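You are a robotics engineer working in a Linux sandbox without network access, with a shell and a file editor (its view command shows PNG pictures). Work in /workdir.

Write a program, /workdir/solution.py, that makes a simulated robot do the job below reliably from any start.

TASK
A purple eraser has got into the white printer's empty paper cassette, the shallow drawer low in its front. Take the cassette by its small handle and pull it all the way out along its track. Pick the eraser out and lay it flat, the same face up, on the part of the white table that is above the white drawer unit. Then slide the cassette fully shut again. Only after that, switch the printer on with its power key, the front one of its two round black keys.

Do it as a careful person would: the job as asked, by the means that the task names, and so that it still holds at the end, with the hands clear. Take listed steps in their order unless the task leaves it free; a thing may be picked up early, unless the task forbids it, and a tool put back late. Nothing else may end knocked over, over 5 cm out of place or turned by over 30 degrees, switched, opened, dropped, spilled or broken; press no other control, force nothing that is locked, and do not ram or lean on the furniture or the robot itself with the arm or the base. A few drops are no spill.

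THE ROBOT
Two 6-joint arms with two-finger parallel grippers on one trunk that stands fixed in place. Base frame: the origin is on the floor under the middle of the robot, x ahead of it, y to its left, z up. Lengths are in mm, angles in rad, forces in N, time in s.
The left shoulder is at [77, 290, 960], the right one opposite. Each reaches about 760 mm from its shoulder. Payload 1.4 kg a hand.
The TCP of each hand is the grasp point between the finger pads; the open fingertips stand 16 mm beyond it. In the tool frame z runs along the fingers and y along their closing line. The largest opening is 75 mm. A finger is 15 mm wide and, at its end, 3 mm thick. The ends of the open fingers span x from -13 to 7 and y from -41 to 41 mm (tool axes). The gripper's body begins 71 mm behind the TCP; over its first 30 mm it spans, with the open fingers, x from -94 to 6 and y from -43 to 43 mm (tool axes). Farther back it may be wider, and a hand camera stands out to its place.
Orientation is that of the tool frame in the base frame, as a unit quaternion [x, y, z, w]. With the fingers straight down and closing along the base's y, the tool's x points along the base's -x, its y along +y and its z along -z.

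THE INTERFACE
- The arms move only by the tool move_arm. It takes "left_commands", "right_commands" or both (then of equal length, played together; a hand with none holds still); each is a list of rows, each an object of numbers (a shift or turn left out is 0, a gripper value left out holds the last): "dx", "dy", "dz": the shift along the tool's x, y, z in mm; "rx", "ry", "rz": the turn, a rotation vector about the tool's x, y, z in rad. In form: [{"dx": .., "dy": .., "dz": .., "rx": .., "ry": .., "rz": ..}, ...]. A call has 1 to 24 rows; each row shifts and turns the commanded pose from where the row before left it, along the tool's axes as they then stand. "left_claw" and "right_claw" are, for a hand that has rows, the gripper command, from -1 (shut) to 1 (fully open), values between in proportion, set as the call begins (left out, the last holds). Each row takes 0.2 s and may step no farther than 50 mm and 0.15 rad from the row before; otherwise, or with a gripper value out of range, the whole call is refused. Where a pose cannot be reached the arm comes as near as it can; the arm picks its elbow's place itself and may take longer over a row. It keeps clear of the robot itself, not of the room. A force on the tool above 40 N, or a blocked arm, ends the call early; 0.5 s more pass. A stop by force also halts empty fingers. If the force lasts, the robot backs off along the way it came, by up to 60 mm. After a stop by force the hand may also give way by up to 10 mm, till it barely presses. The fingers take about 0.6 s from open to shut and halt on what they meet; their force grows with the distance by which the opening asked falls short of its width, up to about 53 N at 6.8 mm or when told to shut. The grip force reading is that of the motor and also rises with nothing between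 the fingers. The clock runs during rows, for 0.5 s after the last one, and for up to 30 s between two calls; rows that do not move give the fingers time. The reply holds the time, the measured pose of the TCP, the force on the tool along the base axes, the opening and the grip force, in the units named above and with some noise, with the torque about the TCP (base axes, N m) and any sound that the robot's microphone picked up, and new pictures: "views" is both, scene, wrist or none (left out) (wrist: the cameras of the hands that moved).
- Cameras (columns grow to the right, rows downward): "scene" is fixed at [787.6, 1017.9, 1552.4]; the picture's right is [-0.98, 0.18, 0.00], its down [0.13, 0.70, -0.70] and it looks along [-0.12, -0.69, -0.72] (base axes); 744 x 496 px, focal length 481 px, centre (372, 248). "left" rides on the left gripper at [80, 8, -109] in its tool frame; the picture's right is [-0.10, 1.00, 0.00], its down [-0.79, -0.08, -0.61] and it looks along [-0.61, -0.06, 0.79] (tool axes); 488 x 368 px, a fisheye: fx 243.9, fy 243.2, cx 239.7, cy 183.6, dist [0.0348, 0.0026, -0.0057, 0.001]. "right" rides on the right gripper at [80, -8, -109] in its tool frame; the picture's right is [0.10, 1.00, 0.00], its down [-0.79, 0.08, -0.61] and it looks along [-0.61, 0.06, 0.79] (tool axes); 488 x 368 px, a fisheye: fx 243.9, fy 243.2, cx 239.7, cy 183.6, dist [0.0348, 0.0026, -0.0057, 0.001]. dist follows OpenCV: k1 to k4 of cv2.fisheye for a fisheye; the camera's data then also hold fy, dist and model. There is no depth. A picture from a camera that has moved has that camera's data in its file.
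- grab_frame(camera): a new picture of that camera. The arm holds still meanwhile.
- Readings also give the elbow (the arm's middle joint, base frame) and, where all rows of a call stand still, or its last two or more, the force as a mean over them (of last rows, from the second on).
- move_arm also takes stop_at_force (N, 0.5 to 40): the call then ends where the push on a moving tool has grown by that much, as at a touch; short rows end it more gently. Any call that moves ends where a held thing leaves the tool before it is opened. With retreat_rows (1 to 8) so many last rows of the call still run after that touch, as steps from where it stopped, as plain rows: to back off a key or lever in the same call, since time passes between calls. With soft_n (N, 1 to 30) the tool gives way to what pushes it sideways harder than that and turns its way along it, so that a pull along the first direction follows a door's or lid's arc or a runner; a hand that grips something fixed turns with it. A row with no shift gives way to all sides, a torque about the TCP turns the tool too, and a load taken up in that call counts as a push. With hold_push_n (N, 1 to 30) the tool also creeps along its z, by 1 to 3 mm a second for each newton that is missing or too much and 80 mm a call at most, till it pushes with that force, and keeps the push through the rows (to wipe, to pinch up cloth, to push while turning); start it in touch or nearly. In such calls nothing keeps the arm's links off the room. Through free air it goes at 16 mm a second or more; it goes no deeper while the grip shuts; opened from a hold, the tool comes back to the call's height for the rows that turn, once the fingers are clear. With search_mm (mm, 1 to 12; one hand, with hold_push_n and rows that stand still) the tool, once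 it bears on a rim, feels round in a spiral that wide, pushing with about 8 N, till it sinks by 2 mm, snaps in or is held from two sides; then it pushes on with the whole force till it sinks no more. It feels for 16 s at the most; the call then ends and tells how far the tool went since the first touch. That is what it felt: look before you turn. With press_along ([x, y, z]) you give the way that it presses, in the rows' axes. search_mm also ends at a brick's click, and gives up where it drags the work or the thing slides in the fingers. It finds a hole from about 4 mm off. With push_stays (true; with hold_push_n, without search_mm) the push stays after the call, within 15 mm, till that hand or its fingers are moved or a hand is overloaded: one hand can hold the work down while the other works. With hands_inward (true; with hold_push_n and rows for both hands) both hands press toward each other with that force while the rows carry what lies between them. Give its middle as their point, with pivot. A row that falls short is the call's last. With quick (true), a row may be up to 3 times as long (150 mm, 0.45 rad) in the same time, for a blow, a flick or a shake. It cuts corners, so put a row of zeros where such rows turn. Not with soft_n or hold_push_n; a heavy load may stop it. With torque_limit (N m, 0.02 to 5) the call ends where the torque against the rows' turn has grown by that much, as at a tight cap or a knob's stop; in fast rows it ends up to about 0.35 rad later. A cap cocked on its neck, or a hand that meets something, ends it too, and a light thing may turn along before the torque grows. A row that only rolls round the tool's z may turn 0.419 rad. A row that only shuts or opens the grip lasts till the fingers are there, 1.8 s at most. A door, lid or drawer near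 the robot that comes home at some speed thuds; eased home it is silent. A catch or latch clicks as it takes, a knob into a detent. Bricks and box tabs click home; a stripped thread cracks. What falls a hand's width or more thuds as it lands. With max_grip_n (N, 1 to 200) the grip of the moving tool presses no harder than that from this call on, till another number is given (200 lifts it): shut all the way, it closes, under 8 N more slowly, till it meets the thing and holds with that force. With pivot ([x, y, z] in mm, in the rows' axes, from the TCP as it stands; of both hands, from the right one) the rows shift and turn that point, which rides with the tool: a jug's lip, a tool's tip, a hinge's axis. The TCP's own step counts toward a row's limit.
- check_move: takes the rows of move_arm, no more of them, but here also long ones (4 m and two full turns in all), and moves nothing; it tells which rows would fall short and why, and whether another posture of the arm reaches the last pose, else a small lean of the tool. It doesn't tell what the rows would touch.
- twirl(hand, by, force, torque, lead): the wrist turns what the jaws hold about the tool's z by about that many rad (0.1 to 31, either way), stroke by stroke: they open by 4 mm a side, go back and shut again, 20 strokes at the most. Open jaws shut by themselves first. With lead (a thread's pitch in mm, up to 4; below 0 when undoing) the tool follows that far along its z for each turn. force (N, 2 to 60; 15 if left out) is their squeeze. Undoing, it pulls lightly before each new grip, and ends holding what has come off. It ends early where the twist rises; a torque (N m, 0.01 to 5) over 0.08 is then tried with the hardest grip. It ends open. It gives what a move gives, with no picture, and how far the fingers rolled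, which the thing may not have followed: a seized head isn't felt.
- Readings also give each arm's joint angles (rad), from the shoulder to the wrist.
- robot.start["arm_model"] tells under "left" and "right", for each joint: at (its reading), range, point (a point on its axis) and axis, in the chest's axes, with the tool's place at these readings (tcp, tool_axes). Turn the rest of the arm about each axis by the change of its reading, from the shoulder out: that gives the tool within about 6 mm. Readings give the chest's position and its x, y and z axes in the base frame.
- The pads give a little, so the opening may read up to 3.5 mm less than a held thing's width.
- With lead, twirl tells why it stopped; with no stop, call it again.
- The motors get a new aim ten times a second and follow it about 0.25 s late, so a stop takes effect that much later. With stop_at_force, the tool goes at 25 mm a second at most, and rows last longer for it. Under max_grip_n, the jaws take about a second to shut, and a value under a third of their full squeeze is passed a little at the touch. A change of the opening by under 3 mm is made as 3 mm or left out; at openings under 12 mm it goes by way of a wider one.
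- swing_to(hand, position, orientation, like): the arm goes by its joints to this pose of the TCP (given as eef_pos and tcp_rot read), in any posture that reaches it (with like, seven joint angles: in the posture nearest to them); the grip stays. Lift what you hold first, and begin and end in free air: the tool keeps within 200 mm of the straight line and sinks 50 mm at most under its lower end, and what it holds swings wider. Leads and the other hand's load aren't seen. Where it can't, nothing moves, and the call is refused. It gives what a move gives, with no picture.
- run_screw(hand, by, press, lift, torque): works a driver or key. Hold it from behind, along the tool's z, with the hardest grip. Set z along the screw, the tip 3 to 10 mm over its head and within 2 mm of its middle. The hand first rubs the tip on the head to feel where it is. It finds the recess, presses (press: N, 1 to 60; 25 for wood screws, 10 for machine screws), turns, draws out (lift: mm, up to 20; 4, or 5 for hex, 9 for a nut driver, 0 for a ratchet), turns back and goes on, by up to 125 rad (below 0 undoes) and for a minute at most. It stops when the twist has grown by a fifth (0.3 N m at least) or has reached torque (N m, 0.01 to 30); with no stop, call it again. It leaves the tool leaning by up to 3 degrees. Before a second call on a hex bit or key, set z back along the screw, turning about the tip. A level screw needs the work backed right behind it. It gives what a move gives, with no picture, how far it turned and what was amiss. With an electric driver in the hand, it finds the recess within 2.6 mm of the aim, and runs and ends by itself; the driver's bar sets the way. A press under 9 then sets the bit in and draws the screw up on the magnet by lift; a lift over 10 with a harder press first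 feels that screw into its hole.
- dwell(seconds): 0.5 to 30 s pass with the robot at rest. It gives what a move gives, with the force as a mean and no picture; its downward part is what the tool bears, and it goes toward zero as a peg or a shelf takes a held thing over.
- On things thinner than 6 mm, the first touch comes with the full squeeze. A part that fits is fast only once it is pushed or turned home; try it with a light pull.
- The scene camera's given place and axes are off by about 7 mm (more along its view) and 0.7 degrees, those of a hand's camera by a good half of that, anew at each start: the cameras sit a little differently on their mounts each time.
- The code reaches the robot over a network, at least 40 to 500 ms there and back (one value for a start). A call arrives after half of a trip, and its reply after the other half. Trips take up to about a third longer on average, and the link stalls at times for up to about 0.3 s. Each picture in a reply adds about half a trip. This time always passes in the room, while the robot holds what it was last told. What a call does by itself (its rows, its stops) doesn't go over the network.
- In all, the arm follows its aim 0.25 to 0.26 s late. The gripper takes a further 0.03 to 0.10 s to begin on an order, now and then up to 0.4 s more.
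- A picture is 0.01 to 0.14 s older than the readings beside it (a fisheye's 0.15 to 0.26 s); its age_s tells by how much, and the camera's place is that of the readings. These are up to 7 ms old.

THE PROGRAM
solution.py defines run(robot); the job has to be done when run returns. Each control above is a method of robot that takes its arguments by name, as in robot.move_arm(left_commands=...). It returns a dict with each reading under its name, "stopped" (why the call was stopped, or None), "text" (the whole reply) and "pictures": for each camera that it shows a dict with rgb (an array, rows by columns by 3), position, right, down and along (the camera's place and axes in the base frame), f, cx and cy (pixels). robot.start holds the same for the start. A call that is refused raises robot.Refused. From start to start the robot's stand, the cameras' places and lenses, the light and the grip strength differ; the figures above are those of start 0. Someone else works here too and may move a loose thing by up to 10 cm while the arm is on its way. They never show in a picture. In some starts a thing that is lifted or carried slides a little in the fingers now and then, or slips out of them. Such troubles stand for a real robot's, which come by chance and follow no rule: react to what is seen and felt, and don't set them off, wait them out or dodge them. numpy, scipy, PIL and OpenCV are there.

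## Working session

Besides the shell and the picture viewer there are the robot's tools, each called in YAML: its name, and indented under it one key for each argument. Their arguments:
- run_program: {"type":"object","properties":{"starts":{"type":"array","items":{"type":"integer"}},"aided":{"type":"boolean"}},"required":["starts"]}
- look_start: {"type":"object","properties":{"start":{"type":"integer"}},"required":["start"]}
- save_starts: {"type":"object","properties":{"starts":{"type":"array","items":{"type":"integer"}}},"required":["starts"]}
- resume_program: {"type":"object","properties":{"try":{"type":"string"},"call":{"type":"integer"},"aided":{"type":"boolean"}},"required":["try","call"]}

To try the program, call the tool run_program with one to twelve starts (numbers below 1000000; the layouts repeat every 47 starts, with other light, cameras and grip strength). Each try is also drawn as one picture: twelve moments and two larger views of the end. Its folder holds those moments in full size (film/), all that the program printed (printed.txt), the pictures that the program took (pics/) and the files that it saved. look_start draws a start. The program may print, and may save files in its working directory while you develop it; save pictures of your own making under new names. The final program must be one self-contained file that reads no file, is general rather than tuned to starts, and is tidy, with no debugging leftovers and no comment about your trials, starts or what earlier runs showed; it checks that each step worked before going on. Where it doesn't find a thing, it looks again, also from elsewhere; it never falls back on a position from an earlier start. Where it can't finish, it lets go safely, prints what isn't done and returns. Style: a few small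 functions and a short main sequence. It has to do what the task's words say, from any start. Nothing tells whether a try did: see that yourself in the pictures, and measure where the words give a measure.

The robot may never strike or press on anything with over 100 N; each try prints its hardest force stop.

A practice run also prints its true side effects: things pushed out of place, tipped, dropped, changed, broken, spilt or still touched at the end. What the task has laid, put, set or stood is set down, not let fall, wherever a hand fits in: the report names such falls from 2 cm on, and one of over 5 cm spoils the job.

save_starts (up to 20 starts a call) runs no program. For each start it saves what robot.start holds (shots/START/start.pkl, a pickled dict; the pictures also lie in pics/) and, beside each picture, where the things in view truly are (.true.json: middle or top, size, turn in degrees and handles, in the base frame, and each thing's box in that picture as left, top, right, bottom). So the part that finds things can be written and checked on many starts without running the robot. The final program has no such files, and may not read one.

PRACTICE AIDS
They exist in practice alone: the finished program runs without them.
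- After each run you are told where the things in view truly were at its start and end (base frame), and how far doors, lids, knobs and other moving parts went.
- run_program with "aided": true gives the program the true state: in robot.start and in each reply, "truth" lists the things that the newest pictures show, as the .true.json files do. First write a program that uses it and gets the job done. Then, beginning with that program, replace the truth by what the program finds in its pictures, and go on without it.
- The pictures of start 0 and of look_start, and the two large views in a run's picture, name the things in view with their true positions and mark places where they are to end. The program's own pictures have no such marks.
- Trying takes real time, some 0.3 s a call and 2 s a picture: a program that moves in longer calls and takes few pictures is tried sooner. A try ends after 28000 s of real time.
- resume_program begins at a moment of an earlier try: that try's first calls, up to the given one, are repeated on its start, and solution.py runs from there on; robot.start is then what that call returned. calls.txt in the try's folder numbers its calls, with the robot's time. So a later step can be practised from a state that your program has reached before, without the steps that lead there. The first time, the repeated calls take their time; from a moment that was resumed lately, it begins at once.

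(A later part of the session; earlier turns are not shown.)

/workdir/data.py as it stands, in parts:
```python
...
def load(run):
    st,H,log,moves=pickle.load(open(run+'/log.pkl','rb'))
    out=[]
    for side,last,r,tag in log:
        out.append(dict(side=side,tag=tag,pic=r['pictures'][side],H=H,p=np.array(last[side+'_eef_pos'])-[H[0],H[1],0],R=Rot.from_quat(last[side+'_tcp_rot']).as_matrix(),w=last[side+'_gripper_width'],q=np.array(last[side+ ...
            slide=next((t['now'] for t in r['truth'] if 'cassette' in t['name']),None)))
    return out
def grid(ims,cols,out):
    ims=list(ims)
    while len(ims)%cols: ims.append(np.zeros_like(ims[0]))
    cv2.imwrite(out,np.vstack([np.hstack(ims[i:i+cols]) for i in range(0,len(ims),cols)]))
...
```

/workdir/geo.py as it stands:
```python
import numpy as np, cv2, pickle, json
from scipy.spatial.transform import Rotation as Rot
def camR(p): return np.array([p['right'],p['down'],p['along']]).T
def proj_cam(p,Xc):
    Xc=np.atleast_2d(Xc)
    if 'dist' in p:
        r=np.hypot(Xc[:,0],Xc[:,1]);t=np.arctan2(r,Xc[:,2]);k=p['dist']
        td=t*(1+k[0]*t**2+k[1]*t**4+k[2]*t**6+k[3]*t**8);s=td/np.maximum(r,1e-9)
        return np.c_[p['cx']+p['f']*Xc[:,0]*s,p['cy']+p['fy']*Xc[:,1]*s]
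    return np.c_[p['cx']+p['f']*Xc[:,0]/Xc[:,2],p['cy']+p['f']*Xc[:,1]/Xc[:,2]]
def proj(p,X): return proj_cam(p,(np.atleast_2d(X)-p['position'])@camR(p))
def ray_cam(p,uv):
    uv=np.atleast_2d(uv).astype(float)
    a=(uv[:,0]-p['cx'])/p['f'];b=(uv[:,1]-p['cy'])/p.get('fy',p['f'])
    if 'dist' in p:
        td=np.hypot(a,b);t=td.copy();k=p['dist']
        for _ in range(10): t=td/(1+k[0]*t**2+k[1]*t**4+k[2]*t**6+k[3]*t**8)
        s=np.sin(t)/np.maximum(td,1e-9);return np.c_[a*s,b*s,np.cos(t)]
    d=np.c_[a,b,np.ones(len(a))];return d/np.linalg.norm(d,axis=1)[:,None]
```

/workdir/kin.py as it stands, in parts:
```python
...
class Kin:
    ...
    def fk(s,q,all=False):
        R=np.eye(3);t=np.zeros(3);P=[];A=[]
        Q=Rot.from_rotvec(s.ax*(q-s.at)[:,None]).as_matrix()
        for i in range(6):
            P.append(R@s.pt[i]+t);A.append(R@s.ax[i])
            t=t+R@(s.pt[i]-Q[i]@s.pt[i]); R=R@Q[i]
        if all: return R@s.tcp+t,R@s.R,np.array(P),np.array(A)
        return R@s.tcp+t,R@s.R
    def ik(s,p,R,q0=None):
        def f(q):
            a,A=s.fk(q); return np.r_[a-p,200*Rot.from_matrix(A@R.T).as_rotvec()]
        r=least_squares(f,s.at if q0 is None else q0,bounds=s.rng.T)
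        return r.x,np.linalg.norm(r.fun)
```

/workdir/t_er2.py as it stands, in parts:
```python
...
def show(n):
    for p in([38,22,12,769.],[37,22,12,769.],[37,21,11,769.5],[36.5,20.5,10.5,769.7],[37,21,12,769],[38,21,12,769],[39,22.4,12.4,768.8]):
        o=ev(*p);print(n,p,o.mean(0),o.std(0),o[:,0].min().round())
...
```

```bash
cd /workdir && grep -n "press_key\|LOOK 1[4-9]" runs/008_start1/dev.txt | cut -c1-260 | tail -32; cat data.py | head -60; cat sheet.py
```

```text
110:136.3 l look_from<press_key 9 cmd [ 268.9 -220.8 -127. ] got [ 263.8 -255.   -44.1] at [-24.  122.3 926.3] F [-10.4, 6.2, -1.3] w 0.0 41.4 el 1.215 
111:   LOOK 14 True 150.0 0.8 x [-615.2   86.8   -0.8] [ 1.7 -0.7 -1.3] -0.7 moved [ 1.9 -0.3 -3.4] [ 0.8 -0.4  0.4]
112:138.5 l look_from<press_key 3 cmd [ 55.2 -10.9 -39.4] got [ 55.7 -15.4 -37.1] at [ 33.8 106.2 886.2] F [-15.1, 6.5, -1.4] w 0.0 41.7 el 0.789 
113:   LOOK 15 True 139.0 0.78 x [-617.1   84.    -1.1] [ 1.9 -0.8 -1.5] -0.3 moved [-1.9 -2.8 -0.4] [ 0.2 -0.1 -0.2]
114:141.2 l settle<press_key 5 cmd [ 10.9   7.1 -32.9] got [  6.1   6.7 -35.7] at [ 39.3 110.  850.1] F [-8.9, 4.2, -0.2] w 0.0 41.9 el 0.792 
115:142.0 l settle<press_key 1 cmd [4.8 0.4 2.8] got [6.9 0.1 4.6] at [ 46.2 110.1 854.7] F [-10.8, 3.8, 0.1] w 0.0 42.0 el 0.735 
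116:142.7 l settle<press_key 1 cmd [-2.1  0.3 -1.8] got [-1.9  0.7 -5.6] at [ 44.3 110.8 849.1] F [4.8, -2.5, 0.1] w 0.0 41.9 el 0.757 
117:143.5 l settle<press_key 1 cmd [-0.2 -0.4  3.8] got [-0.7  0.3 -0.7] at [ 43.6 111.1 848.4] F [3.3, -1.2, 0.0] w 0.0 41.6 el 0.757 
118:144.2 l settle<press_key 1 cmd [ 0.5 -0.7  4.5] got [-0.5  0.2  1.8] at [ 43.1 111.3 850.2] F [-4.5, 1.9, -1.1] w 0.0 41.9 el 0.747 
119:145.0 l settle<press_key 1 cmd [ 1.  -0.9  2.7] got [ 2.9 -1.2 10.8] at [ 46.  110.1 861. ] F [-6.4, 1.6, -0.7] w 0.0 41.6 el 0.71 
120:145.9 l settle<press_key 2 cmd [-1.9  0.3 -8.1] got [-1.7 -0.1 -7.8] at [ 44.3 110.  853.2] F [1.0, -1.0, 1.0] w 0.0 42.1 el 0.74 
121:147.3 l settle<press_key 4 cmd [  5.1   0.4 -15.4] got [  1.3   0.5 -16.4] at [ 45.6 110.5 836.8] F [-0.7, -0.5, -0.3] w 0.0 41.5 el 0.73 
122:148.1 l settle<press_key 1 cmd [ 3.8 -0.1  1. ] got [ 6.5 -1.9  5.5] at [ 52.1 108.6 842.3] F [-9.9, 3.3, -0.3] w 0.0 41.5 el 0.672 
123:149.0 l settle<press_key 2 cmd [-2.7  1.8 -4.5] got [-1.4  1.  -8. ] at [ 50.7 109.6 834.3] F [7.3, -4.9, 1.3] w 0.0 41.8 el 0.707  heard: click
124:149.8 l settle<press_key 1 cmd [-1.3  0.8  3.5] got [-0.6  0.   0.9] at [ 50.1 109.6 835.2] F [7.3, -4.3, 0.4] w 0.0 42.0 el 0.723 
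125:150.5 l settle<press_key 1 cmd [-0.7  0.8  2.6] got [-1.3  0.8 -0.3] at [ 48.8 110.4 834.9] F [9.5, -5.3, -1.7] w 0.0 41.9 el 0.738 
126:151.3 l settle<press_key 1 cmd [ 0.6 -0.   2.9] got [-0.4  0.3 -0.4] at [ 48.4 110.7 834.5] F [-0.6, -0.6, -1.0] w 0.0 41.9 el 0.737 
127:152.0 l settle<press_key 1 cmd [ 1.  -0.3  3.3] got [-2.3  1.2  0.3] at [ 46.1 111.9 834.8] F [-9.0, 2.9, -0.1] w 0.0 42.2 el 0.726 
128:153.0 l press_key 2 cmd [ 1.  -0.  -2.8] got [ 3.2 -0.2  6.4] at [ 49.3 111.7 841.2] F [-7.8, 2.6, -0.4] w 0.0 41.9 el 0.707 
129:153.9 l press_key 2 cmd [ 1.  -0.  -2.8] got [0.6 0.6 0. ] at [ 49.9 112.3 841.2] F [-8.8, 2.9, 0.1] w 0.0 42.1 el 0.705 
130:154.9 l press_key 2 cmd [ 1.  -0.  -2.8] got [ 2.7 -0.8  0.5] at [ 52.6 111.5 841.7] F [-7.5, 3.9, 0.5] w 0.0 42.0 el 0.684 
131:156.0 l press_key 2 cmd [ 1.   0.  -2.8] got [ 1.3 -0.3 -2.6] at [ 53.9 111.2 839.1] F [2.9, -2.6, 1.1] w 0.0 42.1 el 0.668 
132:156.9 l press_key 2 cmd [ 1.   0.  -2.8] got [-0.3  0.2 -2.8] at [ 53.6 111.4 836.3] F [-0.1, -1.3, 0.7] w 0.0 41.8 el 0.668 
133:157.9 l press_key 2 cmd [ 1.   0.  -2.8] got [ 0.5  0.  -1. ] at [ 54.1 111.4 835.3] F [-10.5, 4.1, 1.5] w 0.0 41.8 el 0.663 
134:158.8 l press_key 2 cmd [ 1.   0.  -2.8] got [ 1.  -0.2 -0.3] at [ 55.1 111.2 835. ] F [0.2, -2.1, 1.8] w 0.0 41.7 el 0.654  heard: click
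135:160.4 l press_key 5 cmd [-13.2   0.   37.8] got [-11.2   3.2  18.5] at [ 43.9 114.4 853.5] F [4.9, -1.9, -1.4] w 0.0 41.9 el 0.747 
136:161.3 l look_from<press_key 2 cmd [-10.7  -4.1  30.5] got [-9.2  0.5 32.5] at [ 34.7 114.9 886. ] F [12.3, -4.9, 0.6] w 0.0 42.3 el 0.782 
137:   LOOK 16 True 126.0 0.78 x [-615.2   87.    -2.3] [ 1.8 -0.9 -1.3] -0.4 moved [ 1.9  3.  -1.2] [-0.  -0.   0.2]
138:163.6 l look_from<press_key 3 cmd [-65.2  -7.6  37.6] got [-64.7  -9.5  37.4] at [-28.1 108.4 921.9] F [10.1, -4.9, 0.6] w 0.0 42.3 el 1.199 
139:   LOOK 17 True 154.0 0.8 x [-615.5   86.6   -1.6] [ 1.9 -0.6 -1.6] -0.4 moved [-0.3 -0.5  0.7] [ 0.   0.2 -0.2]
140:167.1 l park<press_key 9 cmd [-207.   312.2  -33.4] got [-262.6  272.1   30.1] at [-291.2  380.   952.4] F [3.1, -1.5, -2.0] w 75.0 0.0 el 2.023 
from geo import *
import glob
def load(run):
    st,H,log,moves=pickle.load(open(run+'/log.pkl','rb'))
    out=[]
    for side,last,r,tag in log:
        out.append(dict(side=side,tag=tag,pic=r['pictures'][side],H=H,p=np.array(last[side+'_eef_pos'])-[H[0],H[1],0],R=Rot.from_quat(last[side+'_tcp_rot']).as_matrix(),w=last[side+'_gripper_width'],q=np.array(last[side+'_joint angles']),run=run,truth=r['truth'],
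            slide=next((t['now'] for t in r['truth'] if 'cassette' in t['name']),None)))
    return out
def grid(ims,cols,out):
    ims=list(ims)
    while len(ims)%cols: ims.append(np.zeros_like(ims[0]))
    cv2.imwrite(out,np.vstack([np.hstack(ims[i:i+cols]) for i in range(0,len(ims),cols)]))
def up(d,k=1,label=True):
    im=cv2.resize(d['pic']['rgb'][::-1,::-1,::-1],None,fx=k,fy=k,interpolation=cv2.INTER_CUBIC)
    if label: cv2.putText(im,d['run'].split('/')[-1]+' '+d['tag'],(5,15),0,0.5,(0,255,255),1)
    return im
import sys,cv2,numpy as np,glob,os
def sheet(files,out,cols=4,scale=1.0,rot=True):
    ims=[]
    for f in files:
        im=cv2.imread(f)
        if rot and 'scene' not in f: im=im[::-1,::-1].copy()
        im=cv2.resize(im,(int(488*scale),int(368*scale)),interpolation=cv2.INTER_CUBIC)
        cv2.putText(im,'/'.join(f.split('/')[-3::2]),(5,15),0,0.45,(0,255,255),1)
        ims.append(im)
    while len(ims)%cols: ims.append(np.zeros_like(ims[0]))
    cv2.imwrite(out,np.vstack([np.hstack(ims[i:i+cols]) for i in range(0,len(ims),cols)]))
if __name__=='__main__':
    sheet(sys.argv[4:],sys.argv[1],int(sys.argv[2]),float(sys.argv[3]))
```

View /workdir/start0/pics/000_scene.png

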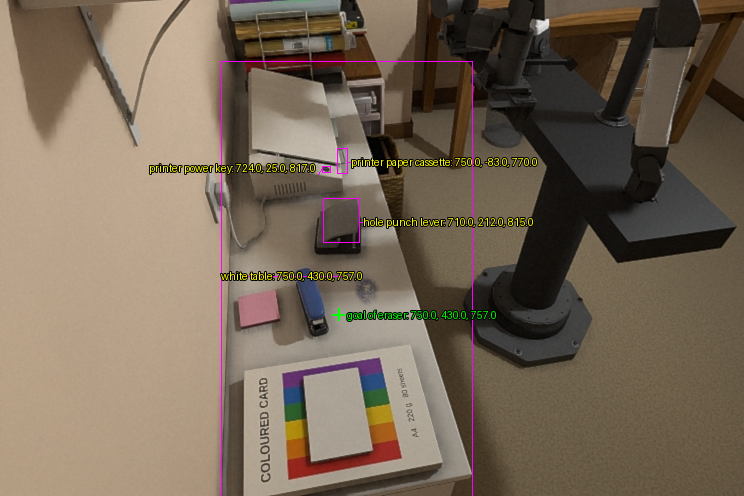

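```bash
cd /workdir && cat > t_show.py <<'E'
import sys,pickle,cv2,numpy as np
from data import grid
L=pickle.load(open(sys.argv[1]+'/looks.pkl','rb'))
k=float(sys.argv[3]); ims=[]
for i in map(int,sys.argv[4:]):
    d=L[i]; im=cv2.resize(d['pic']['rgb'][::-1,::-1,::-1],None,fx=k,fy=k,interpolation=cv2.INTER_CUBIC)
    cv2.putText(im,f"{i} {d['side']} {d['who']} {d['ok']}",(5,15),0,0.5,(0,255,255),1); ims.append(im)
grid(ims,int(sys.argv[2]),'pics/show.png')
E
python3 t_show.py runs/008_start1 2 1.4 14 15 16 17; cp pics/show.png pics/show1.png; python3 t_show.py runs/008_start1 2 1.4 1 2 3 4; cat runs/008_start1/printed.txt; tail -5 runs/008_start1/calls.txt | cut -c1-200
```

```text
132 161.3 s move_arm
133 162.1 s move_arm
134 163.6 s move_arm
135 164.4 s move_arm
136 167.1 s move_arm
```

View /workdir/pics/show1.png

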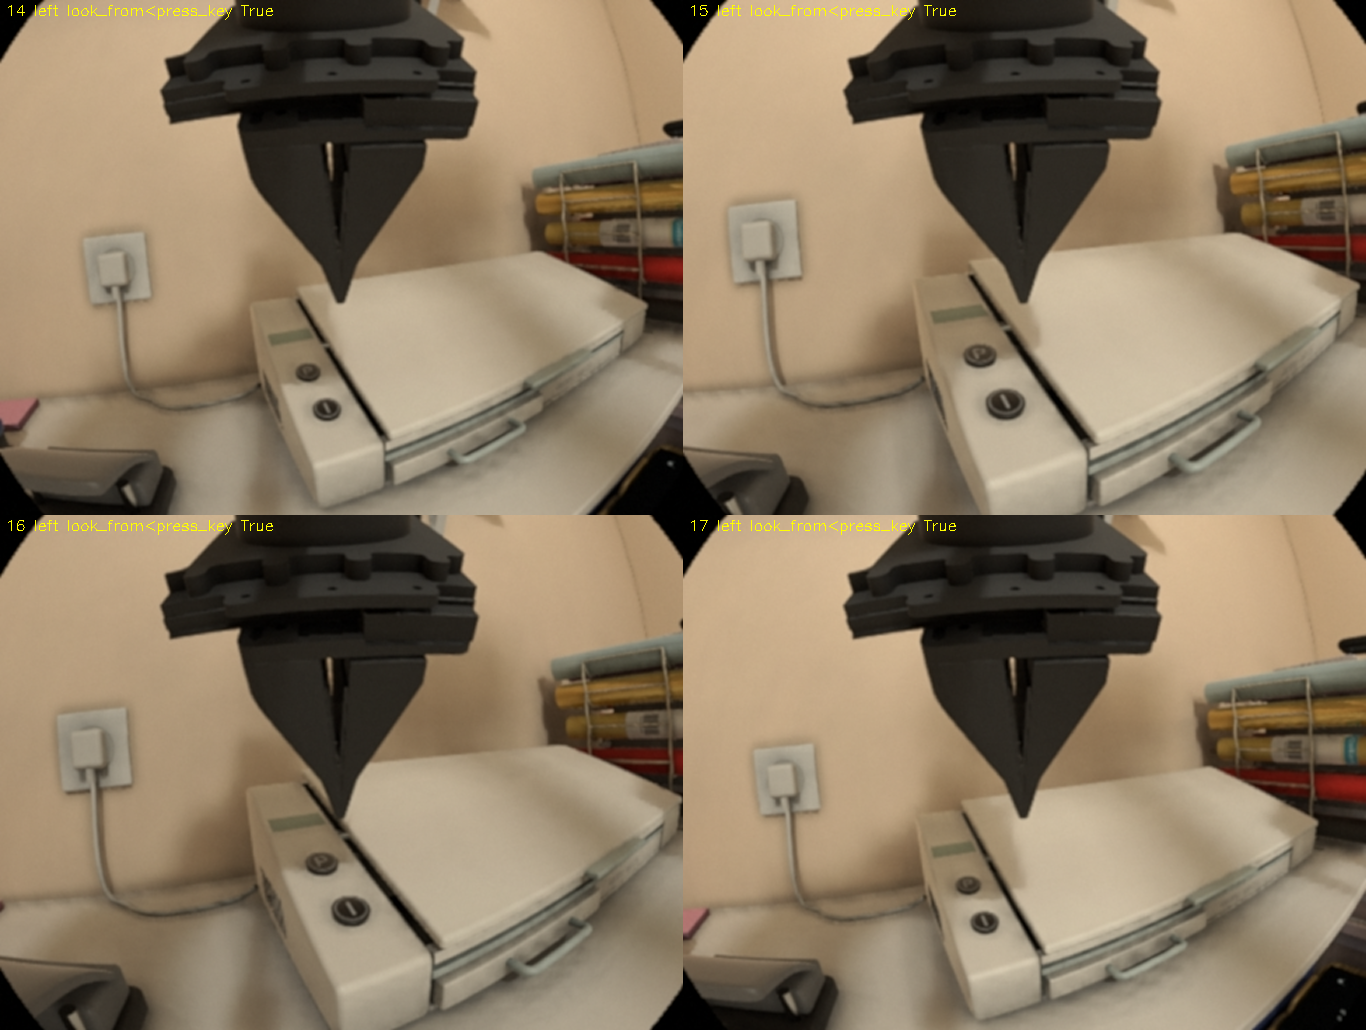

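View /workdir/pics/show.png

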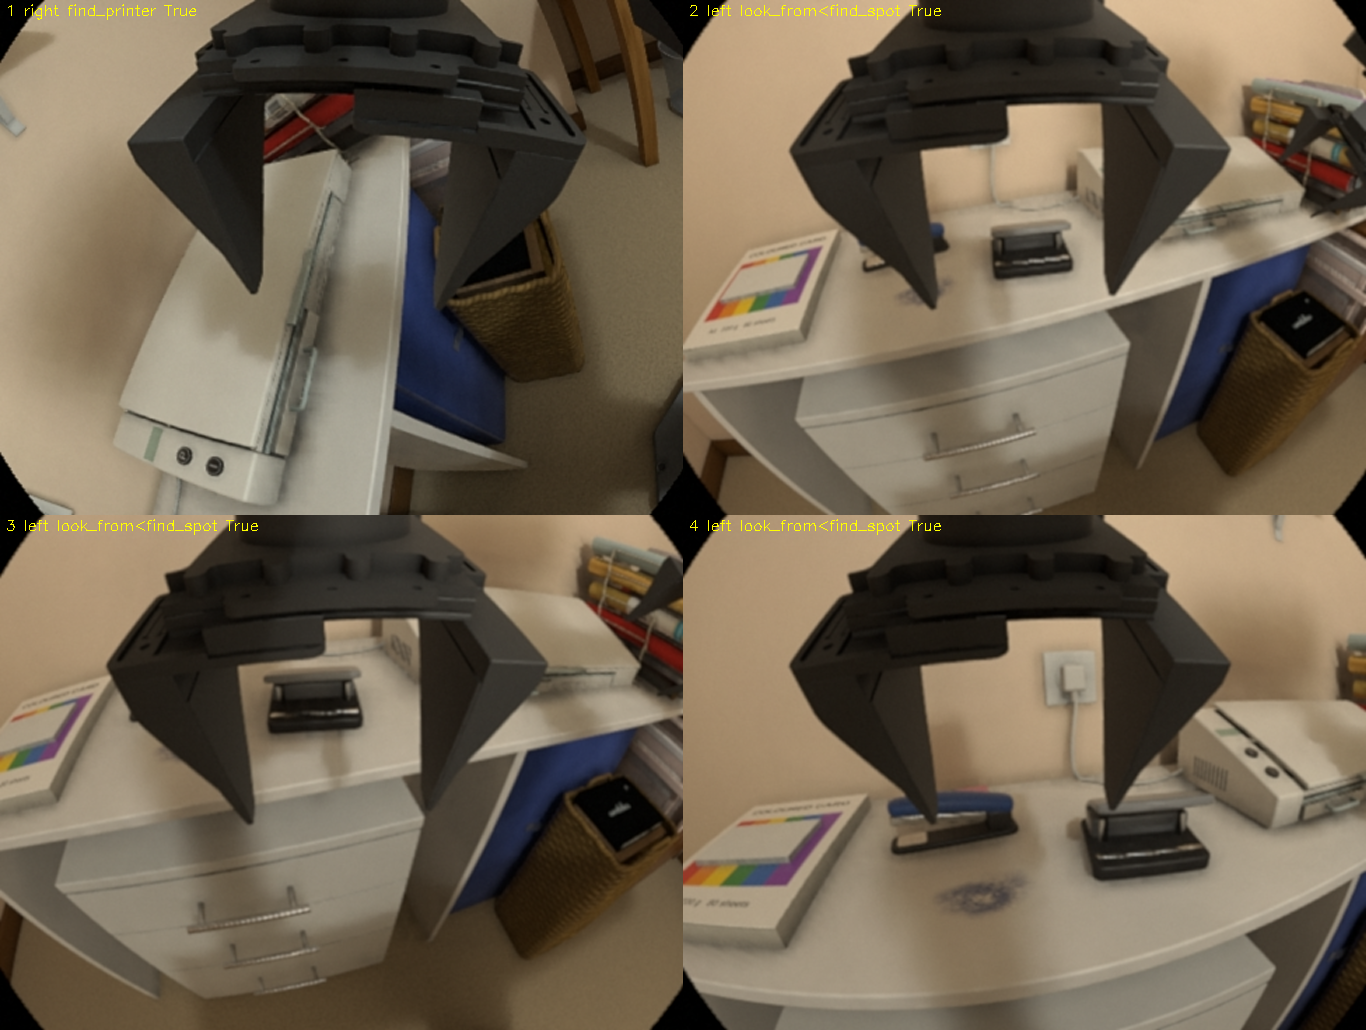

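```bash
cd /workdir && grep -n " 149.0 s\| 148.1 s" runs/008_start1/calls.txt; cat kin.py | head -50; cat > solution.py <<'E'
import numpy as np, pickle
from scipy.spatial.transform import Rotation as Rot
def run(robot):
    log=[]; r=robot.start
    print(list(r.keys()))
    def go(d,n=1,**o):
        nonlocal r
        R=Rot.from_quat(r['left_tcp_rot']).as_matrix(); t=np.array(d,float)@R/n
        r=robot.move_arm(left_commands=[dict(dx=t[0],dy=t[1],dz=t[2])]*n,**o)
        log.append((t*n,{k:v for k,v in r.items() if k!='pictures'}))
        if 'heard' in r['text']: print(len(log),r['text'][-60:])
    go([-15,0,55],4)
    go([0,0,0],views='both')
    go([0,0,40],2)
    for d in ([0,0,2],[0,0,-2],[0,0,2],[-2,0,0],[2,0,0],[0,2,0],[0,-2,0]):
        for _ in range(10): go(d)
        go([0,0,0],10)
    go([0,0,0],views='both')
    pickle.dump(log,open('log.pkl','wb'))
E
```

```text
118:118 148.1 s move_arm
119:119 149.0 s move_arm
import numpy as np, pickle
from scipy.spatial.transform import Rotation as Rot
from scipy.optimize import least_squares
DOWN = np.diag([-1.,1,-1])
def ori(pitch=0, yaw=0, roll=0):
    return Rot.from_euler('z',yaw,degrees=True).as_matrix() @ Rot.from_euler('y',-pitch,degrees=True).as_matrix() @ DOWN @ Rot.from_euler('z',roll,degrees=True).as_matrix()
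class Kin:
    def __init__(s,start,side):
        m=start['arm_model'][side]; k=[0,1,3,4,5,6]
        s.at=np.array(m['at'])[k]; s.rng=np.array(m['range'])[k]; s.pt=np.array(m['point'])[k]+[0,0,960]; s.ax=np.array(m['axis'])[k]
        s.ax/=np.linalg.norm(s.ax,axis=1)[:,None]
        s.tcp=np.array(m['tcp'])+[0,0,960]; s.R=Rot.from_matrix(np.array(m['tool_axes']).T).as_matrix()
    def fk(s,q,all=False):
        R=np.eye(3);t=np.zeros(3);P=[];A=[]
        Q=Rot.from_rotvec(s.ax*(q-s.at)[:,None]).as_matrix()
        for i in range(6):
            P.append(R@s.pt[i]+t);A.append(R@s.ax[i])
            t=t+R@(s.pt[i]-Q[i]@s.pt[i]); R=R@Q[i]
        if all: return R@s.tcp+t,R@s.R,np.array(P),np.array(A)
        return R@s.tcp+t,R@s.R
    def ik(s,p,R,q0=None):
        def f(q):
            a,A=s.fk(q); return np.r_[a-p,200*Rot.from_matrix(A@R.T).as_rotvec()]
        r=least_squares(f,s.at if q0 is None else q0,bounds=s.rng.T)
        return r.x,np.linalg.norm(r.fun)
```

resume_program:
  try: "008_start1"
  call: 119

```text
start 1: the program ran to its end; ended at 225 s after 81 calls; force stops 0; side effects: none; picture: runs/009_start1/film.png
truly, at the start (base frame, mm): printer paper cassette middle [700.0, -83.0, 770.0], slid to 0.0 (shut 0.0, open 125.0); white table top [700.0, 430.0, 757.0], turned -90.0 degrees; printer power key middle [674.0, 25.0, 817.0], slid to -0.0 (shut 0.0, open 2.0); hole punch lever middle [660.0, 212.0, 815.0], turned to -0.0 degrees (shut 0.0, open 16.0); roll end cap middle [532.0, -502.0, 908.0], turned -90.0 degrees; hole punch middle [670.0, 210.0, 776.0], turned -100.0 degrees; printer print key middle [714.0, 25.0, 831.0], slid to -0.0 (shut 0.0, open 2.0)
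truly, at the end (base frame, mm): printer paper cassette middle [700.0, -83.0, 770.0], slid to 0.0 (shut 0.0, open 125.0); eraser middle [619.0, 352.0, 763.0], turned -15.0 degrees; white table top [700.0, 430.0, 757.0], turned -90.0 degrees; printer power key middle [674.0, 25.0, 817.0], slid to -0.0 (shut 0.0, open 2.0); printer print key middle [714.0, 25.0, 831.0], slid to -0.0 (shut 0.0, open 2.0); hole punch lever middle [660.0, 212.0, 815.0], turned to -0.0 degrees (shut 0.0, open 16.0); hole punch middle [670.0, 210.0, 776.0], turned -100.0 degrees; printer lid middle [734.0, -220.0, 842.0], turned to -0.0 degrees (shut 0.0, open 85.0); roll end cap middle [532.0, -502.0, 908.0], turned -90.0 degrees; transfer printer cord middle [869.0, 166.0, 790.0]; transfer printer plug middle [908.0, 210.0, 920.0], turned -90.0 degrees; transfer printer middle [745.0, -194.0, 813.0], turned -90.0 degrees; roll end cap middle [534.0, -554.0, 909.0], turned -90.0 degrees; roll end cap middle [531.0, -636.0, 917.0], turned -90.0 degrees; stapler middle [750.0, 400.0, 773.0], turned -82.0 degrees; stapler arm middle [750.0, 398.0, 798.0], turned to -0.0 degrees (shut 0.0, open 9.0)
truly, parts that move: printer paper cassette slides from 0 (shut) to 125 (open) mm: 0 at the start, 0 to 125 on the way, 0 at the end; printer power key slides from 0 (shut) to 2 (open) mm: -0 at the start, -0 to 0.8 on the way, -0 at the end; hole punch lever turns from 0 (shut) to 16 (open) degrees: -0 at the start, -0 to -0 on the way, -0 at the end; printer print key slides from 0 (shut) to 2 (open) mm: -0 at the start, -0 to -0 on the way, -0 at the end; printer lid turns from 0 (shut) to 85 (open) degrees: -0 at the start, -0 to -0 on the way, -0 at the end; stapler arm turns from 0 (shut) to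 9 (open) degrees: -0 at the start, -0 to -0 on the way, -0 at the end; top white drawer unit drawer slides from 0 (shut) to 265 (open) mm: 0 at the start, 0 to 0 on the way, 0 at the end; swatch book cover turns from 0 (shut) to 180 (open) degrees: -0 at the start, -0 to -0 on the way, -0 at the end
['stopped', 'text', 't', 'left_eef_pos', 'left_tcp_rot', 'left_contact_force', 'left_ft_torque', 'left_gripper_width', 'left_grip_force', 'left_joint angles', 'left_elbow', 'right_eef_pos', 'right_tcp_rot', 'right_contact_force', 'right_ft_torque', 'right_gripper_width', 'right_grip_force', 'right_joint angles', 'right_elbow', "left joints allow a turn about the tool's z of", 'chest position', 'chest axes', 'heard', 'pictures', 'arm_model']
```

```bash
cd /workdir && ls runs/009_start1 runs/009_start1/pics; python3 sheet.py pics/show.png 2 1.4 runs/009_start1/pics/*left.png; cat > t_fr.py <<'E'
import pickle,numpy as np,glob
from kin import *
np.set_printoptions(precision=1,suppress=True,linewidth=200)
L=pickle.load(open('runs/009_start1/log.pkl','rb'))
st=pickle.load(open(glob.glob('shots/1/start.pkl')[0],'rb'))
K=Kin(st,'left'); k=[0,1,3,4,5,6]
print(L[0][1]['heard'], L[0][1]['text'])
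q=lambda r:np.array(r['left_joint angles'])[k]
r0=L[2][1]; p,R=K.fk(q(r0)); print(p,r0['left_eef_pos'])
p0=np.array(r0['left_eef_pos']); qc=q(r0); pc=p.copy()
for t,r in L[3:]:
    pc=pc+R@t; qc,_=K.ik(pc,R,qc)
    print(pc-p,np.array(r['left_eef_pos'])-p0,'| qc',((qc-q(r0))*1e3).round().astype(int),'q',((q(r)-q(r0))*1e3).round().astype(int))
E
python3 t_fr.py | sed 's/  */ /g'
```

```text
runs/009_start1:
calls.txt
film
film.png
log.pkl
pics
printed.txt
solution.py

runs/009_start1/pics:
145_left.json
145_left.png
145_scene.json
145_scene.png
231_left.json
231_left.png
231_scene.json
231_scene.pngTraceback (most recent call last):
  File "/workdir/t_fr.py", line 7, in <module>
    print(L[0][1]['heard'], L[0][1]['text'])
          ~~~~~~~^^^^^^^^^
KeyError: 'heard'
```

View /workdir/pics/show.png

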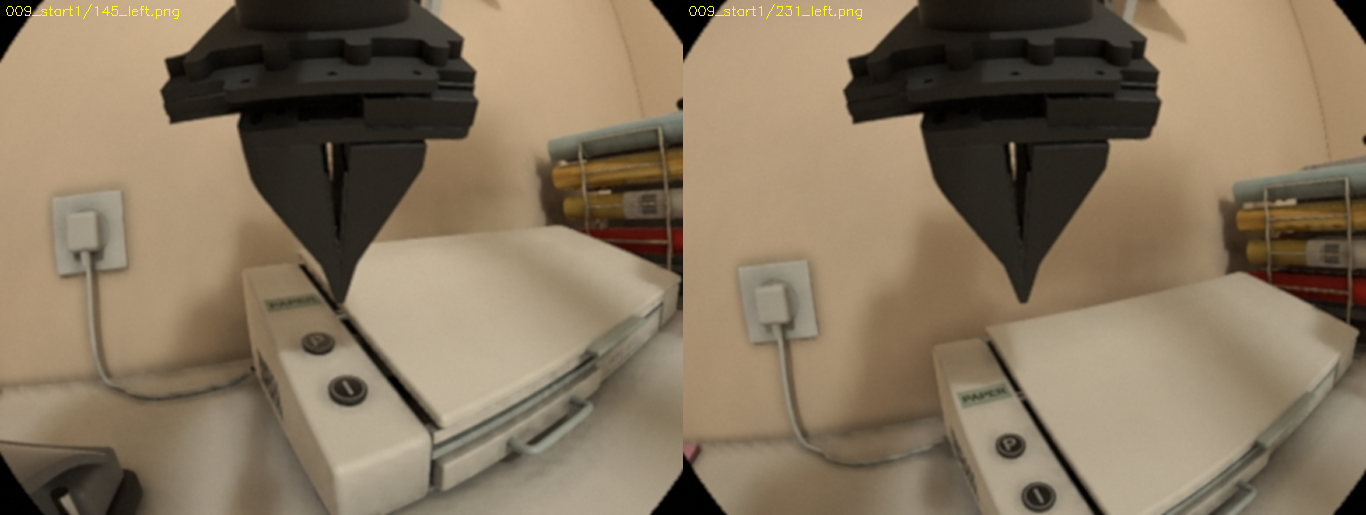

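```bash
cd /workdir && sed -i "s/^print(L\[0\].*/print(L[0][1]['text'])/" t_fr.py && python3 t_fr.py | sed 's/  */ /g'
```

```text
t: 150.4
left_eef_pos: [653.4, 29.2, 881.9]
left_tcp_rot: [0.147, 0.903, -0.078, 0.395]
left_contact_force: [-1.7, 0.6, -0.6]
left_ft_torque: [-0.08, -0.08, -0.02]
left_gripper_width: 0.0
left_grip_force: 41.9
left_joint angles: [0.438, 1.08, 0.0, 0.763, 0.471, 1.632, 0.089]
left_elbow: [289.1, 193.0, 1084.2]
right_eef_pos: [330.0, -298.0, 963.0]
right_tcp_rot: [-0.007, 0.99, -0.013, 0.143]
right_contact_force: [1.2, 0.1, 0.2]
right_ft_torque: [0.04, -0.01, 0.0]
right_gripper_width: 74.4
right_grip_force: 0.1
right_joint angles: [0.026, -0.103, 0.0, 1.981, 0.977, 1.602, 0.007]
right_elbow: [52.8, -300.1, 1223.1]
left joints allow a turn about the tool's z of: [2.094, -1.92]
chest position: [-0.1, 0.0, 959.9]
chest axes: [[1.0, 0.0, 0.0], [0.0, 1.0, 0.0], [0.0, 0.0, 1.0]]
[651.8 29.7 920.8] [651.5, 29.9, 920.4]
[-0. 0. 2.] [-1. 0.7 1.2] | qc [ 0 3 -13 10 0 0] q [ 0 0 -7 13 0 0]
[-0. 0. 4.] [-0.2 0.2 6.3] | qc [ 0 5 -26 21 0 0] q [ 0 0 -22 21 0 0]
[-0. 0. 6.] [ 0.3 -0.3 13.4] | qc [ 0 9 -41 32 0 0] q [ 0 5 -57 44 0 0]
[-0. -0. 8.] [ 0.8 -0.1 19.2] | qc [ 0 13 -56 44 0 0] q [ 0 7 -80 61 0 0]
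[ 0. -0. 10.] [ 0.6 -0.5 21.8] | qc [ 0 17 -73 56 0 0] q [ 0 9 -92 70 0 0]
[ 0. -0. 12.] [ 0.8 -0.4 24.1] | qc [ 0 22 -91 69 0 0] q [ 0 12 -110 81 0 0]
[ 0.1 -0. 14. ] [ 1.5 -0.9 25.9] | qc [ 0 28 -111 83 0 0] q [ 0 35 -160 109 0 0]
[ 0.1 -0.1 16. ] [ 0.8 -0.4 25.9] | qc [ 0 35 -133 97 0 0] q [ 0 35 -162 116 0 0]
[ 0.1 -0.1 18. ] [ 1.4 -0.9 31.4] | qc [ 0 43 -156 113 0 0] q [ 0 45 -204 138 0 0]
[ 0.2 -0.1 20. ] [ 0.7 -0.7 31.7] | qc [ 0 53 -183 131 0 0] q [ 0 50 -214 150 0 0]
[ 0.2 -0.1 20. ] [ 0.7 -0.8 31.8] | qc [ 0 53 -183 131 0 0] q [ 0 50 -216 150 0 0]
[ 0.1 -0.1 18. ] [ 0.9 -0.7 25.6] | qc [ 0 43 -156 113 0 0] q [ 0 52 -199 136 0 0]
[ 0.1 -0.1 16. ] [-0.6 -0.4 16.6] | qc [ 0 35 -133 98 0 0] q [ 0 49 -164 123 0 0]
[ 0.1 -0.1 14. ] [-0.7 -0.3 12.7] | qc [ 0 29 -113 84 0 0] q [ 2 44 -143 109 0 0]
[ 0.2 -0.1 12. ] [-0.7 -0.1 10.1] | qc [ 0 24 -94 71 0 0] q [ 0 38 -122 93 0 0]
[ 0.2 -0.1 10. ] [-0.6 -0.6 8.5] | qc [ 0 19 -77 58 0 0] q [ 2 37 -111 86 0 0]
[ 0.2 -0.1 8. ] [-0.9 -0.4 4.5] | qc [ 0 15 -61 46 0 0] q [ 2 35 -90 72 0 0]
[ 0.2 -0.1 6. ] [-1.6 -0.4 1.9] | qc [ 0 12 -46 35 0 0] q [ 2 23 -61 53 0 0]
[ 0.2 -0.1 4. ] [-0.8 -0.6 1.2] | qc [ 0 9 -32 24 0 0] q [ 2 23 -54 44 0 0]
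[ 0.3 -0.1 2. ] [-1.1 -0.5 -0.2] | qc [ 0 6 -19 13 0 0] q [ 2 17 -38 33 0 0]
[ 0.3 -0.1 -0. ] [-0.8 -0.8 -3.2] | qc [ 0 3 -6 3 0 0] q [ 2 16 -24 20 0 0]
[ 0.3 -0.1 -0. ] [-0.8 -0.9 -3.2] | qc [ 0 3 -6 3 0 0] q [ 2 16 -22 20 0 0]
[ 0.3 -0.1 2. ] [-1. -1.2 -3.1] | qc [ 0 6 -19 13 0 0] q [ 2 16 -22 20 0 0]
[ 0.2 -0.1 4. ] [-1.4 -1.3 -0.6] | qc [ 0 9 -32 24 0 0] q [ 4 14 -29 27 0 0]
[ 0.2 -0.1 6. ] [ 0.3 -2. 9.5] | qc [ 0 12 -47 35 0 0] q [ 2 16 -62 46 0 0]
[ 0.2 -0.1 8. ] [ 0.5 -2. 17.3] | qc [ 0 16 -62 47 0 0] q [ 2 17 -96 68 0 0]
[ 0.2 -0.1 10. ] [ 0. -1.8 17.6] | qc [ 0 20 -80 59 0 0] q [ 2 17 -99 72 0 0]
[ 0.3 -0.1 12. ] [ 0.5 -1.3 20.9] | qc [ 0 26 -98 72 0 0] q [ 2 17 -110 81 0 0]
[ 0.3 -0.1 14. ] [-0.2 -1.8 22.3] | qc [ 0 32 -118 86 0 0] q [ 2 17 -117 88 0 0]
[ 0.3 -0.1 16. ] [ 0.8 -1.7 28.6] | qc [ 0 39 -140 101 0 0] q [ 2 28 -155 109 0 0]
[ 0.4 -0.2 18. ] [ 0.2 -1.6 29.9] | qc [ 0 47 -164 117 0 0] q [ 2 40 -186 131 0 0]
[ 0.4 -0.2 20. ] [ 0.5 -2.3 32. ] | qc [ 0 57 -193 135 0 0] q [ 4 61 -237 159 2 0]
[ 0.4 -0.2 20. ] [ 0.5 -2.5 31.9] | qc [ 0 57 -193 135 0 0] q [ 4 61 -237 159 2 0]
[-1.6 -0.2 20. ] [-2. -1.7 18.6] | qc [ 2 26 -131 105 1 1] q [ 4 47 -169 129 2 0]
[-3.6 -0.2 20. ] [-4.3 -1.6 15.4] | qc [ 3 1 -82 81 2 2] q [ 5 24 -115 105 2 0]
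[-5.6 -0.2 20. ] [-6.4 -0.8 17. ] | qc [ 5 -21 -39 61 3 3] q [ 5 -4 -66 82 2 0]
[-7.6 -0.2 20. ] [-8.6 -1. 16.1] | qc [ 6 -41 -2 43 5 4] q [ 9 -23 -28 65 3 2]
[-9.6 -0.2 19.9] [-10.3 -0.4 16.5] | qc [ 8 -58 32 27 6 5] q [ 9 -42 7 49 3 2]
[-11.6 -0.2 19.9] [-12.5 -1. 17. ] | qc [ 9 -75 63 12 7 6] q [ 11 -59 40 33 5 2]
[-13.6 -0.2 19.9] [-14.4 -0.9 16. ] | qc [ 11 -90 92 -2 8 7] q [ 12 -75 70 18 7 4]
[-15.6 -0.2 19.9] [-16.5 -1.1 16. ] | qc [ 13 -105 120 -14 9 9] q [ 14 -91 102 4 9 5]
[-17.6 -0.3 19.9] [-18.1 -0.7 15.8] | qc [ 14 -119 146 -26 10 10] q [ 16 -101 121 -5 9 5]
[-19.6 -0.3 19.8] [-19.8 -1.3 17.1] | qc [ 16 -132 171 -38 12 11] q [ 18 -114 142 -14 10 7]
[-19.6 -0.3 19.8] [-19.9 -1.4 17.1] | qc [ 16 -132 171 -38 12 11] q [ 18 -114 142 -14 10 7]
[-17.6 -0.3 19.9] [-19.8 -1.4 17. ] | qc [ 14 -119 146 -26 10 10] q [ 18 -114 142 -14 10 7]
[-15.6 -0.2 19.9] [-16.4 -1.4 26.5] | qc [ 13 -105 120 -14 9 9] q [ 14 -112 112 -5 10 7]
[-13.6 -0.2 19.9] [-13.8 -3. 31.6] | qc [ 11 -90 93 -2 8 7] q [ 16 -101 79 7 10 7]
[-11.6 -0.2 19.8] [-12.2 -3.8 31.3] | qc [ 9 -75 64 12 7 6] q [ 16 -87 51 20 10 7]
[-9.6 -0.2 19.8] [-9.5 -3.9 31.8] | qc [ 8 -59 33 26 6 5] q [ 14 -61 2 44 10 7]
[-7.6 -0.2 19.8] [-7.8 -4.2 31.9] | qc [ 6 -41 -1 42 5 4] q [ 14 -47 -28 56 10 7]
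[-5.6 -0.2 19.7] [-6.4 -4.4 31.6] | qc [ 5 -22 -38 59 3 3] q [ 12 -28 -61 74 10 5]
[-3.6 -0.2 19.7] [-4.5 -5. 31.8] | qc [ 3 0 -79 79 2 2] q [ 12 -4 -110 96 10 5]
[-1.6 -0.2 19.7] [-2.3 -5.8 31.7] | qc [ 2 25 -127 103 1 1] q [ 12 33 -181 131 10 5]
[ 0.4 -0.2 19.6] [-0.5 -5.7 32. ] | qc [ 0 56 -188 132 0 0] q [ 11 66 -247 164 9 5]
[ 0.4 -0.2 19.6] [-0.4 -5.6 32.1] | qc [ 0 56 -188 132 0 0] q [ 11 66 -249 164 10 5]
[ 0.4 1.8 19.6] [-0.4 -3.1 23.5] | qc [ -3 40 -157 117 -2 -2] q [ 7 64 -220 150 9 5]
[ 0.4 3.8 19.6] [-1.1 -0.8 17.4] | qc [ -6 26 -130 104 -5 -4] q [ 4 64 -200 147 7 4]
[ 0.4 5.8 19.6] [-1.4 0.9 16.4] | qc [ -10 14 -106 92 -7 -7] q [ 0 52 -176 135 5 2]
[ 0.4 7.8 19.6] [-0.8 3.3 15.6] | qc [-13 3 -84 81 -10 -9] q [ -3 45 -160 128 2 0]
[ 0.4 9.8 19.6] [-0.6 5.2 16. ] | qc [-16 -7 -64 71 -12 -11] q [ -7 37 -141 117 -2 -2]
[ 0.4 11.8 19.6] [-0.9 7.6 15.2] | qc [-20 -17 -45 62 -14 -13] q [ -10 19 -106 102 -4 -3]
[ 0.4 13.8 19.6] [-1.1 9.7 15.8] | qc [-23 -26 -28 53 -17 -16] q [-14 5 -80 88 -5 -7]
[ 0.4 15.8 19.6] [-1.1 11.6 15.4] | qc [-26 -35 -11 45 -19 -18] q [-17 -9 -50 74 -9 -9]
[ 0.5 17.8 19.6] [-2.4 12.8 16.3] | qc [-30 -43 4 38 -22 -20] q [-17 -26 -22 61 -9 -10]
[ 0.5 19.8 19.5] [-1.7 15.1 16.1] | qc [-33 -51 20 30 -24 -22] q [-23 -30 -14 56 -12 -12]
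[ 0.5 19.8 19.5] [-1.6 15.2 16.1] | qc [-33 -51 20 30 -24 -22] q [-23 -30 -12 56 -12 -12]
[ 0.4 17.8 19.6] [-2. 14.9 15.9] | qc [-30 -43 5 38 -22 -20] q [-23 -33 -7 53 -12 -12]
[ 0.4 15.8 19.6] [-0.2 12.9 24.8] | qc [-26 -35 -11 45 -19 -18] q [-21 -33 -33 61 -11 -12]
[ 0.4 13.8 19.6] [-0.7 11.3 27.7] | qc [-23 -26 -28 53 -17 -16] q [-17 -32 -45 68 -11 -12]
[ 0.4 11.8 19.6] [-0.1 11. 29.9] | qc [-20 -17 -46 62 -14 -13] q [-17 -30 -52 70 -11 -12]
[ 0.4 9.8 19.6] [ 0.9 9.4 32.1] | qc [-16 -7 -64 71 -12 -11] q [-16 -19 -82 82 -11 -12]
[ 0.4 7.8 19.5] [ 0.7 7.4 32. ] | qc [-13 3 -84 81 -10 -9] q [ -12 -9 -103 93 -9 -10]
[ 0.4 5.8 19.5] [ 0.4 6. 31.9] | qc [ -10 14 -106 92 -7 -7] q [ -10 3 -127 109 -9 -10]
[ 0.4 3.8 19.5] [ 1.5 3.4 32.8] | qc [ -7 27 -130 103 -5 -4] q [ -7 24 -169 126 -5 -9]
[ 0.4 1.8 19.5] [ 0.8 1.4 31.4] | qc [ -3 41 -158 117 -2 -2] q [ -3 33 -183 135 -4 -7]
[ 0.5 -0.2 19.5] [ 1.4 -1.1 32.9] | qc [ 0 56 -189 132 0 0] q [ 0 63 -246 163 -2 -3]
[ 0.5 -0.2 19.5] [ 1.3 -1.2 32.3] | qc [ 0 56 -189 132 0 0] q [ 2 64 -244 163 0 -3]
[ 0.5 -0.2 19.5] [ 1.2 -1.2 32.2] | qc [ 0 56 -189 132 0 0] q [ 2 64 -244 163 0 -3]
```

```bash
cd /workdir && cat > t_fr2.py <<'E'
import pickle,numpy as np,glob
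from kin import *
np.set_printoptions(precision=1,suppress=True,linewidth=200)
L=pickle.load(open('runs/009_start1/log.pkl','rb'))
st=pickle.load(open(glob.glob('shots/1/start.pkl')[0],'rb'))
K=Kin(st,'left'); k=[0,1,3,4,5,6]
print(K.pt,K.ax,K.tcp,K.rng)
q=lambda r:np.array(r['left_joint angles'])[k]
r0=L[2][1]; p,R=K.fk(q(r0))
Q=np.array([q(r) for t,r in L[2:]]); T=np.cumsum([np.zeros(3)]+[t for t,r in L[3:]],0)
def cmd(o):
    Rc=Rot.from_rotvec(o[3:6]*1e-3).as_matrix()@R; qc=Q[0].copy(); out=[]
    for t in T:
        pc=p+o[:3]+Rc@t
        for _ in range(4):
            a,A,P,Ax=K.fk(qc,True); J=np.c_[np.cross(Ax,a-P),Ax].T
            qc=qc+np.linalg.solve(J,np.r_[pc-a,Rot.from_matrix(Rc@A.T).as_rotvec()])
        out.append(qc)
    return np.array(out)
def sim(x):
    C=cmd(x[:6]); s,d=x[6:12]*1e-3,x[12:18]*1e-3; y=Q[0].copy(); out=[]
    for c in C:
        y=np.clip(y,c+s-d,c+s+d); out.append(y)
    return np.array(out),C
f=lambda x:np.r_[((sim(x)[0]-Q)*1e3).ravel(),x[:3]/3,x[3:6]/5,x[6:12]/3]
r=least_squares(f,np.r_[np.zeros(12),3,10,8,4,3,3],diff_step=None,x_scale=1,max_nfev=25)
print(r.x[:6],r.x[6:12],r.x[12:]); Y,C=sim(r.x); print('rms',((Y-Q)*1e3).std(0))
print(((Q-C)*1e3).round().astype(int)[:,1].tolist()); print(((Q-C)*1e3).round().astype(int)[:,2].tolist());print((np.diff(C[:,2],prepend=C[0,2])*1e3).round().astype(int).tolist()); print(((Q-C)*1e3).round().astype(int)[:,3].tolist());print(((Q-C)*1e3).round().astype(int)[:,0].tolist())
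E
time python3 t_fr2.py
```

```text
[[  60.   300.   919.1]
 [  77.2  289.8  960. ]
 [ 136.3  254.8 1214.9]
 [ 353.4  126.2 1216.7]
 [ 387.5  106.1 1142.7]
 [ 353.7  126.4 1107.4]] [[ 0.   0.  -1. ]
 [ 0.5  0.9  0. ]
 [ 0.5  0.9  0. ]
 [ 0.5  0.9  0. ]
 [ 0.9 -0.5  0. ]
 [-0.  -0.   1. ]] [310.4 127.1 976.1] [[-2.6  3. ]
 [-1.5  2.1]
 [ 0.   3.1]
 [-1.5  1.5]
 [ 0.   3.1]
 [-2.1  2.1]]
[ -5.2   2.5   3.7  19.3  15.  -13.6] [  4.8   5.5   1.2 -29.1   7.   19.9] [ 4.3 15.8  8.1  6.8  6.4  7.2]
rms [ 1.3  5.8 11.7  5.9  0.7  0.8]
[8, 5, 1, 1, -2, -6, -10, 5, -5, -7, -17, -17, 0, 9, 13, 14, 20, 23, 16, 20, 18, 21, 21, 17, 11, 9, 5, -2, -9, -17, -16, -17, -13, -13, 14, 20, 16, 18, 18, 18, 19, 18, 22, 23, 23, 9, -3, -7, -9, -1, -5, -7, -7, 2, -5, -5, 13, 29, 31, 37, 40, 32, 28, 23, 15, 19, 19, 8, -1, -9, -17, -16, -17, -18, -11, -18, -9, -8, -8]
[11, 19, 20, 1, -4, 4, 8, -18, 7, -4, 26, 24, 2, 6, 1, -1, -10, -8, 3, -6, -6, -7, -5, 10, 19, 2, -13, 4, 15, 33, 22, 25, 16, 16, 3, 0, 3, 0, -1, -1, -1, 2, -6, -10, -10, 15, 12, 8, 10, -7, -1, 5, 2, -13, -2, -4, -14, -26, -29, -38, -40, -25, -18, -5, 6, -1, 1, 21, 12, 17, 29, 19, 19, 20, 5, 23, 0, 2, 2]
[0, -15, -16, -17, -18, -20, -22, -24, -27, -31, -39, 0, 39, 31, 26, 23, 21, 19, 17, 16, 16, 15, 0, -15, -16, -17, -18, -20, -22, -25, -28, -33, -42, 0, 81, 57, 47, 40, 36, 33, 31, 29, 27, 26, 0, -26, -27, -28, -30, -32, -36, -40, -46, -56, -78, 0, 40, 32, 27, 24, 22, 20, 19, 17, 16, 16, 0, -16, -16, -17, -19, -20, -22, -24, -27, -32, -40, 0, 0]
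[-40, -38, -42, -31, -27, -32, -36, -24, -34, -32, -43, -43, -34, -27, -25, -25, -18, -19, -25, -22, -21, -23, -23, -34, -39, -32, -23, -33, -39, -48, -45, -44, -41, -41, -31, -27, -28, -26, -24, -25, -26, -26, -23, -20, -20, -32, -35, -37, -37, -29, -33, -34, -34, -26, -31, -31, -26, -13, -11, -6, -7, -12, -17, -23, -28, -25, -25, -36, -36, -37, -44, -42, -41, -37, -34, -41, -33, -33, -33]
[-1, -1, -1, -1, -1, -1, -1, -1, -1, -1, -1, -1, -1, -1, 1, -1, 1, 1, 1, 1, 1, 1, 1, 1, 3, 1, 1, 1, 1, 1, 1, 1, 3, 3, 2, 1, 0, 2, 0, 1, 0, 1, 1, 2, 2, 3, 1, 4, 6, 5, 7, 7, 8, 10, 10, 10, 9, 10, 9, 9, 9, 9, 8, 9, 12, 9, 9, 6, 5, 5, 2, 0, 0, -1, -1, -1, -1, 1, 1]
real	0m7.543s
user	0m7.593s
sys	0m0.034s
```

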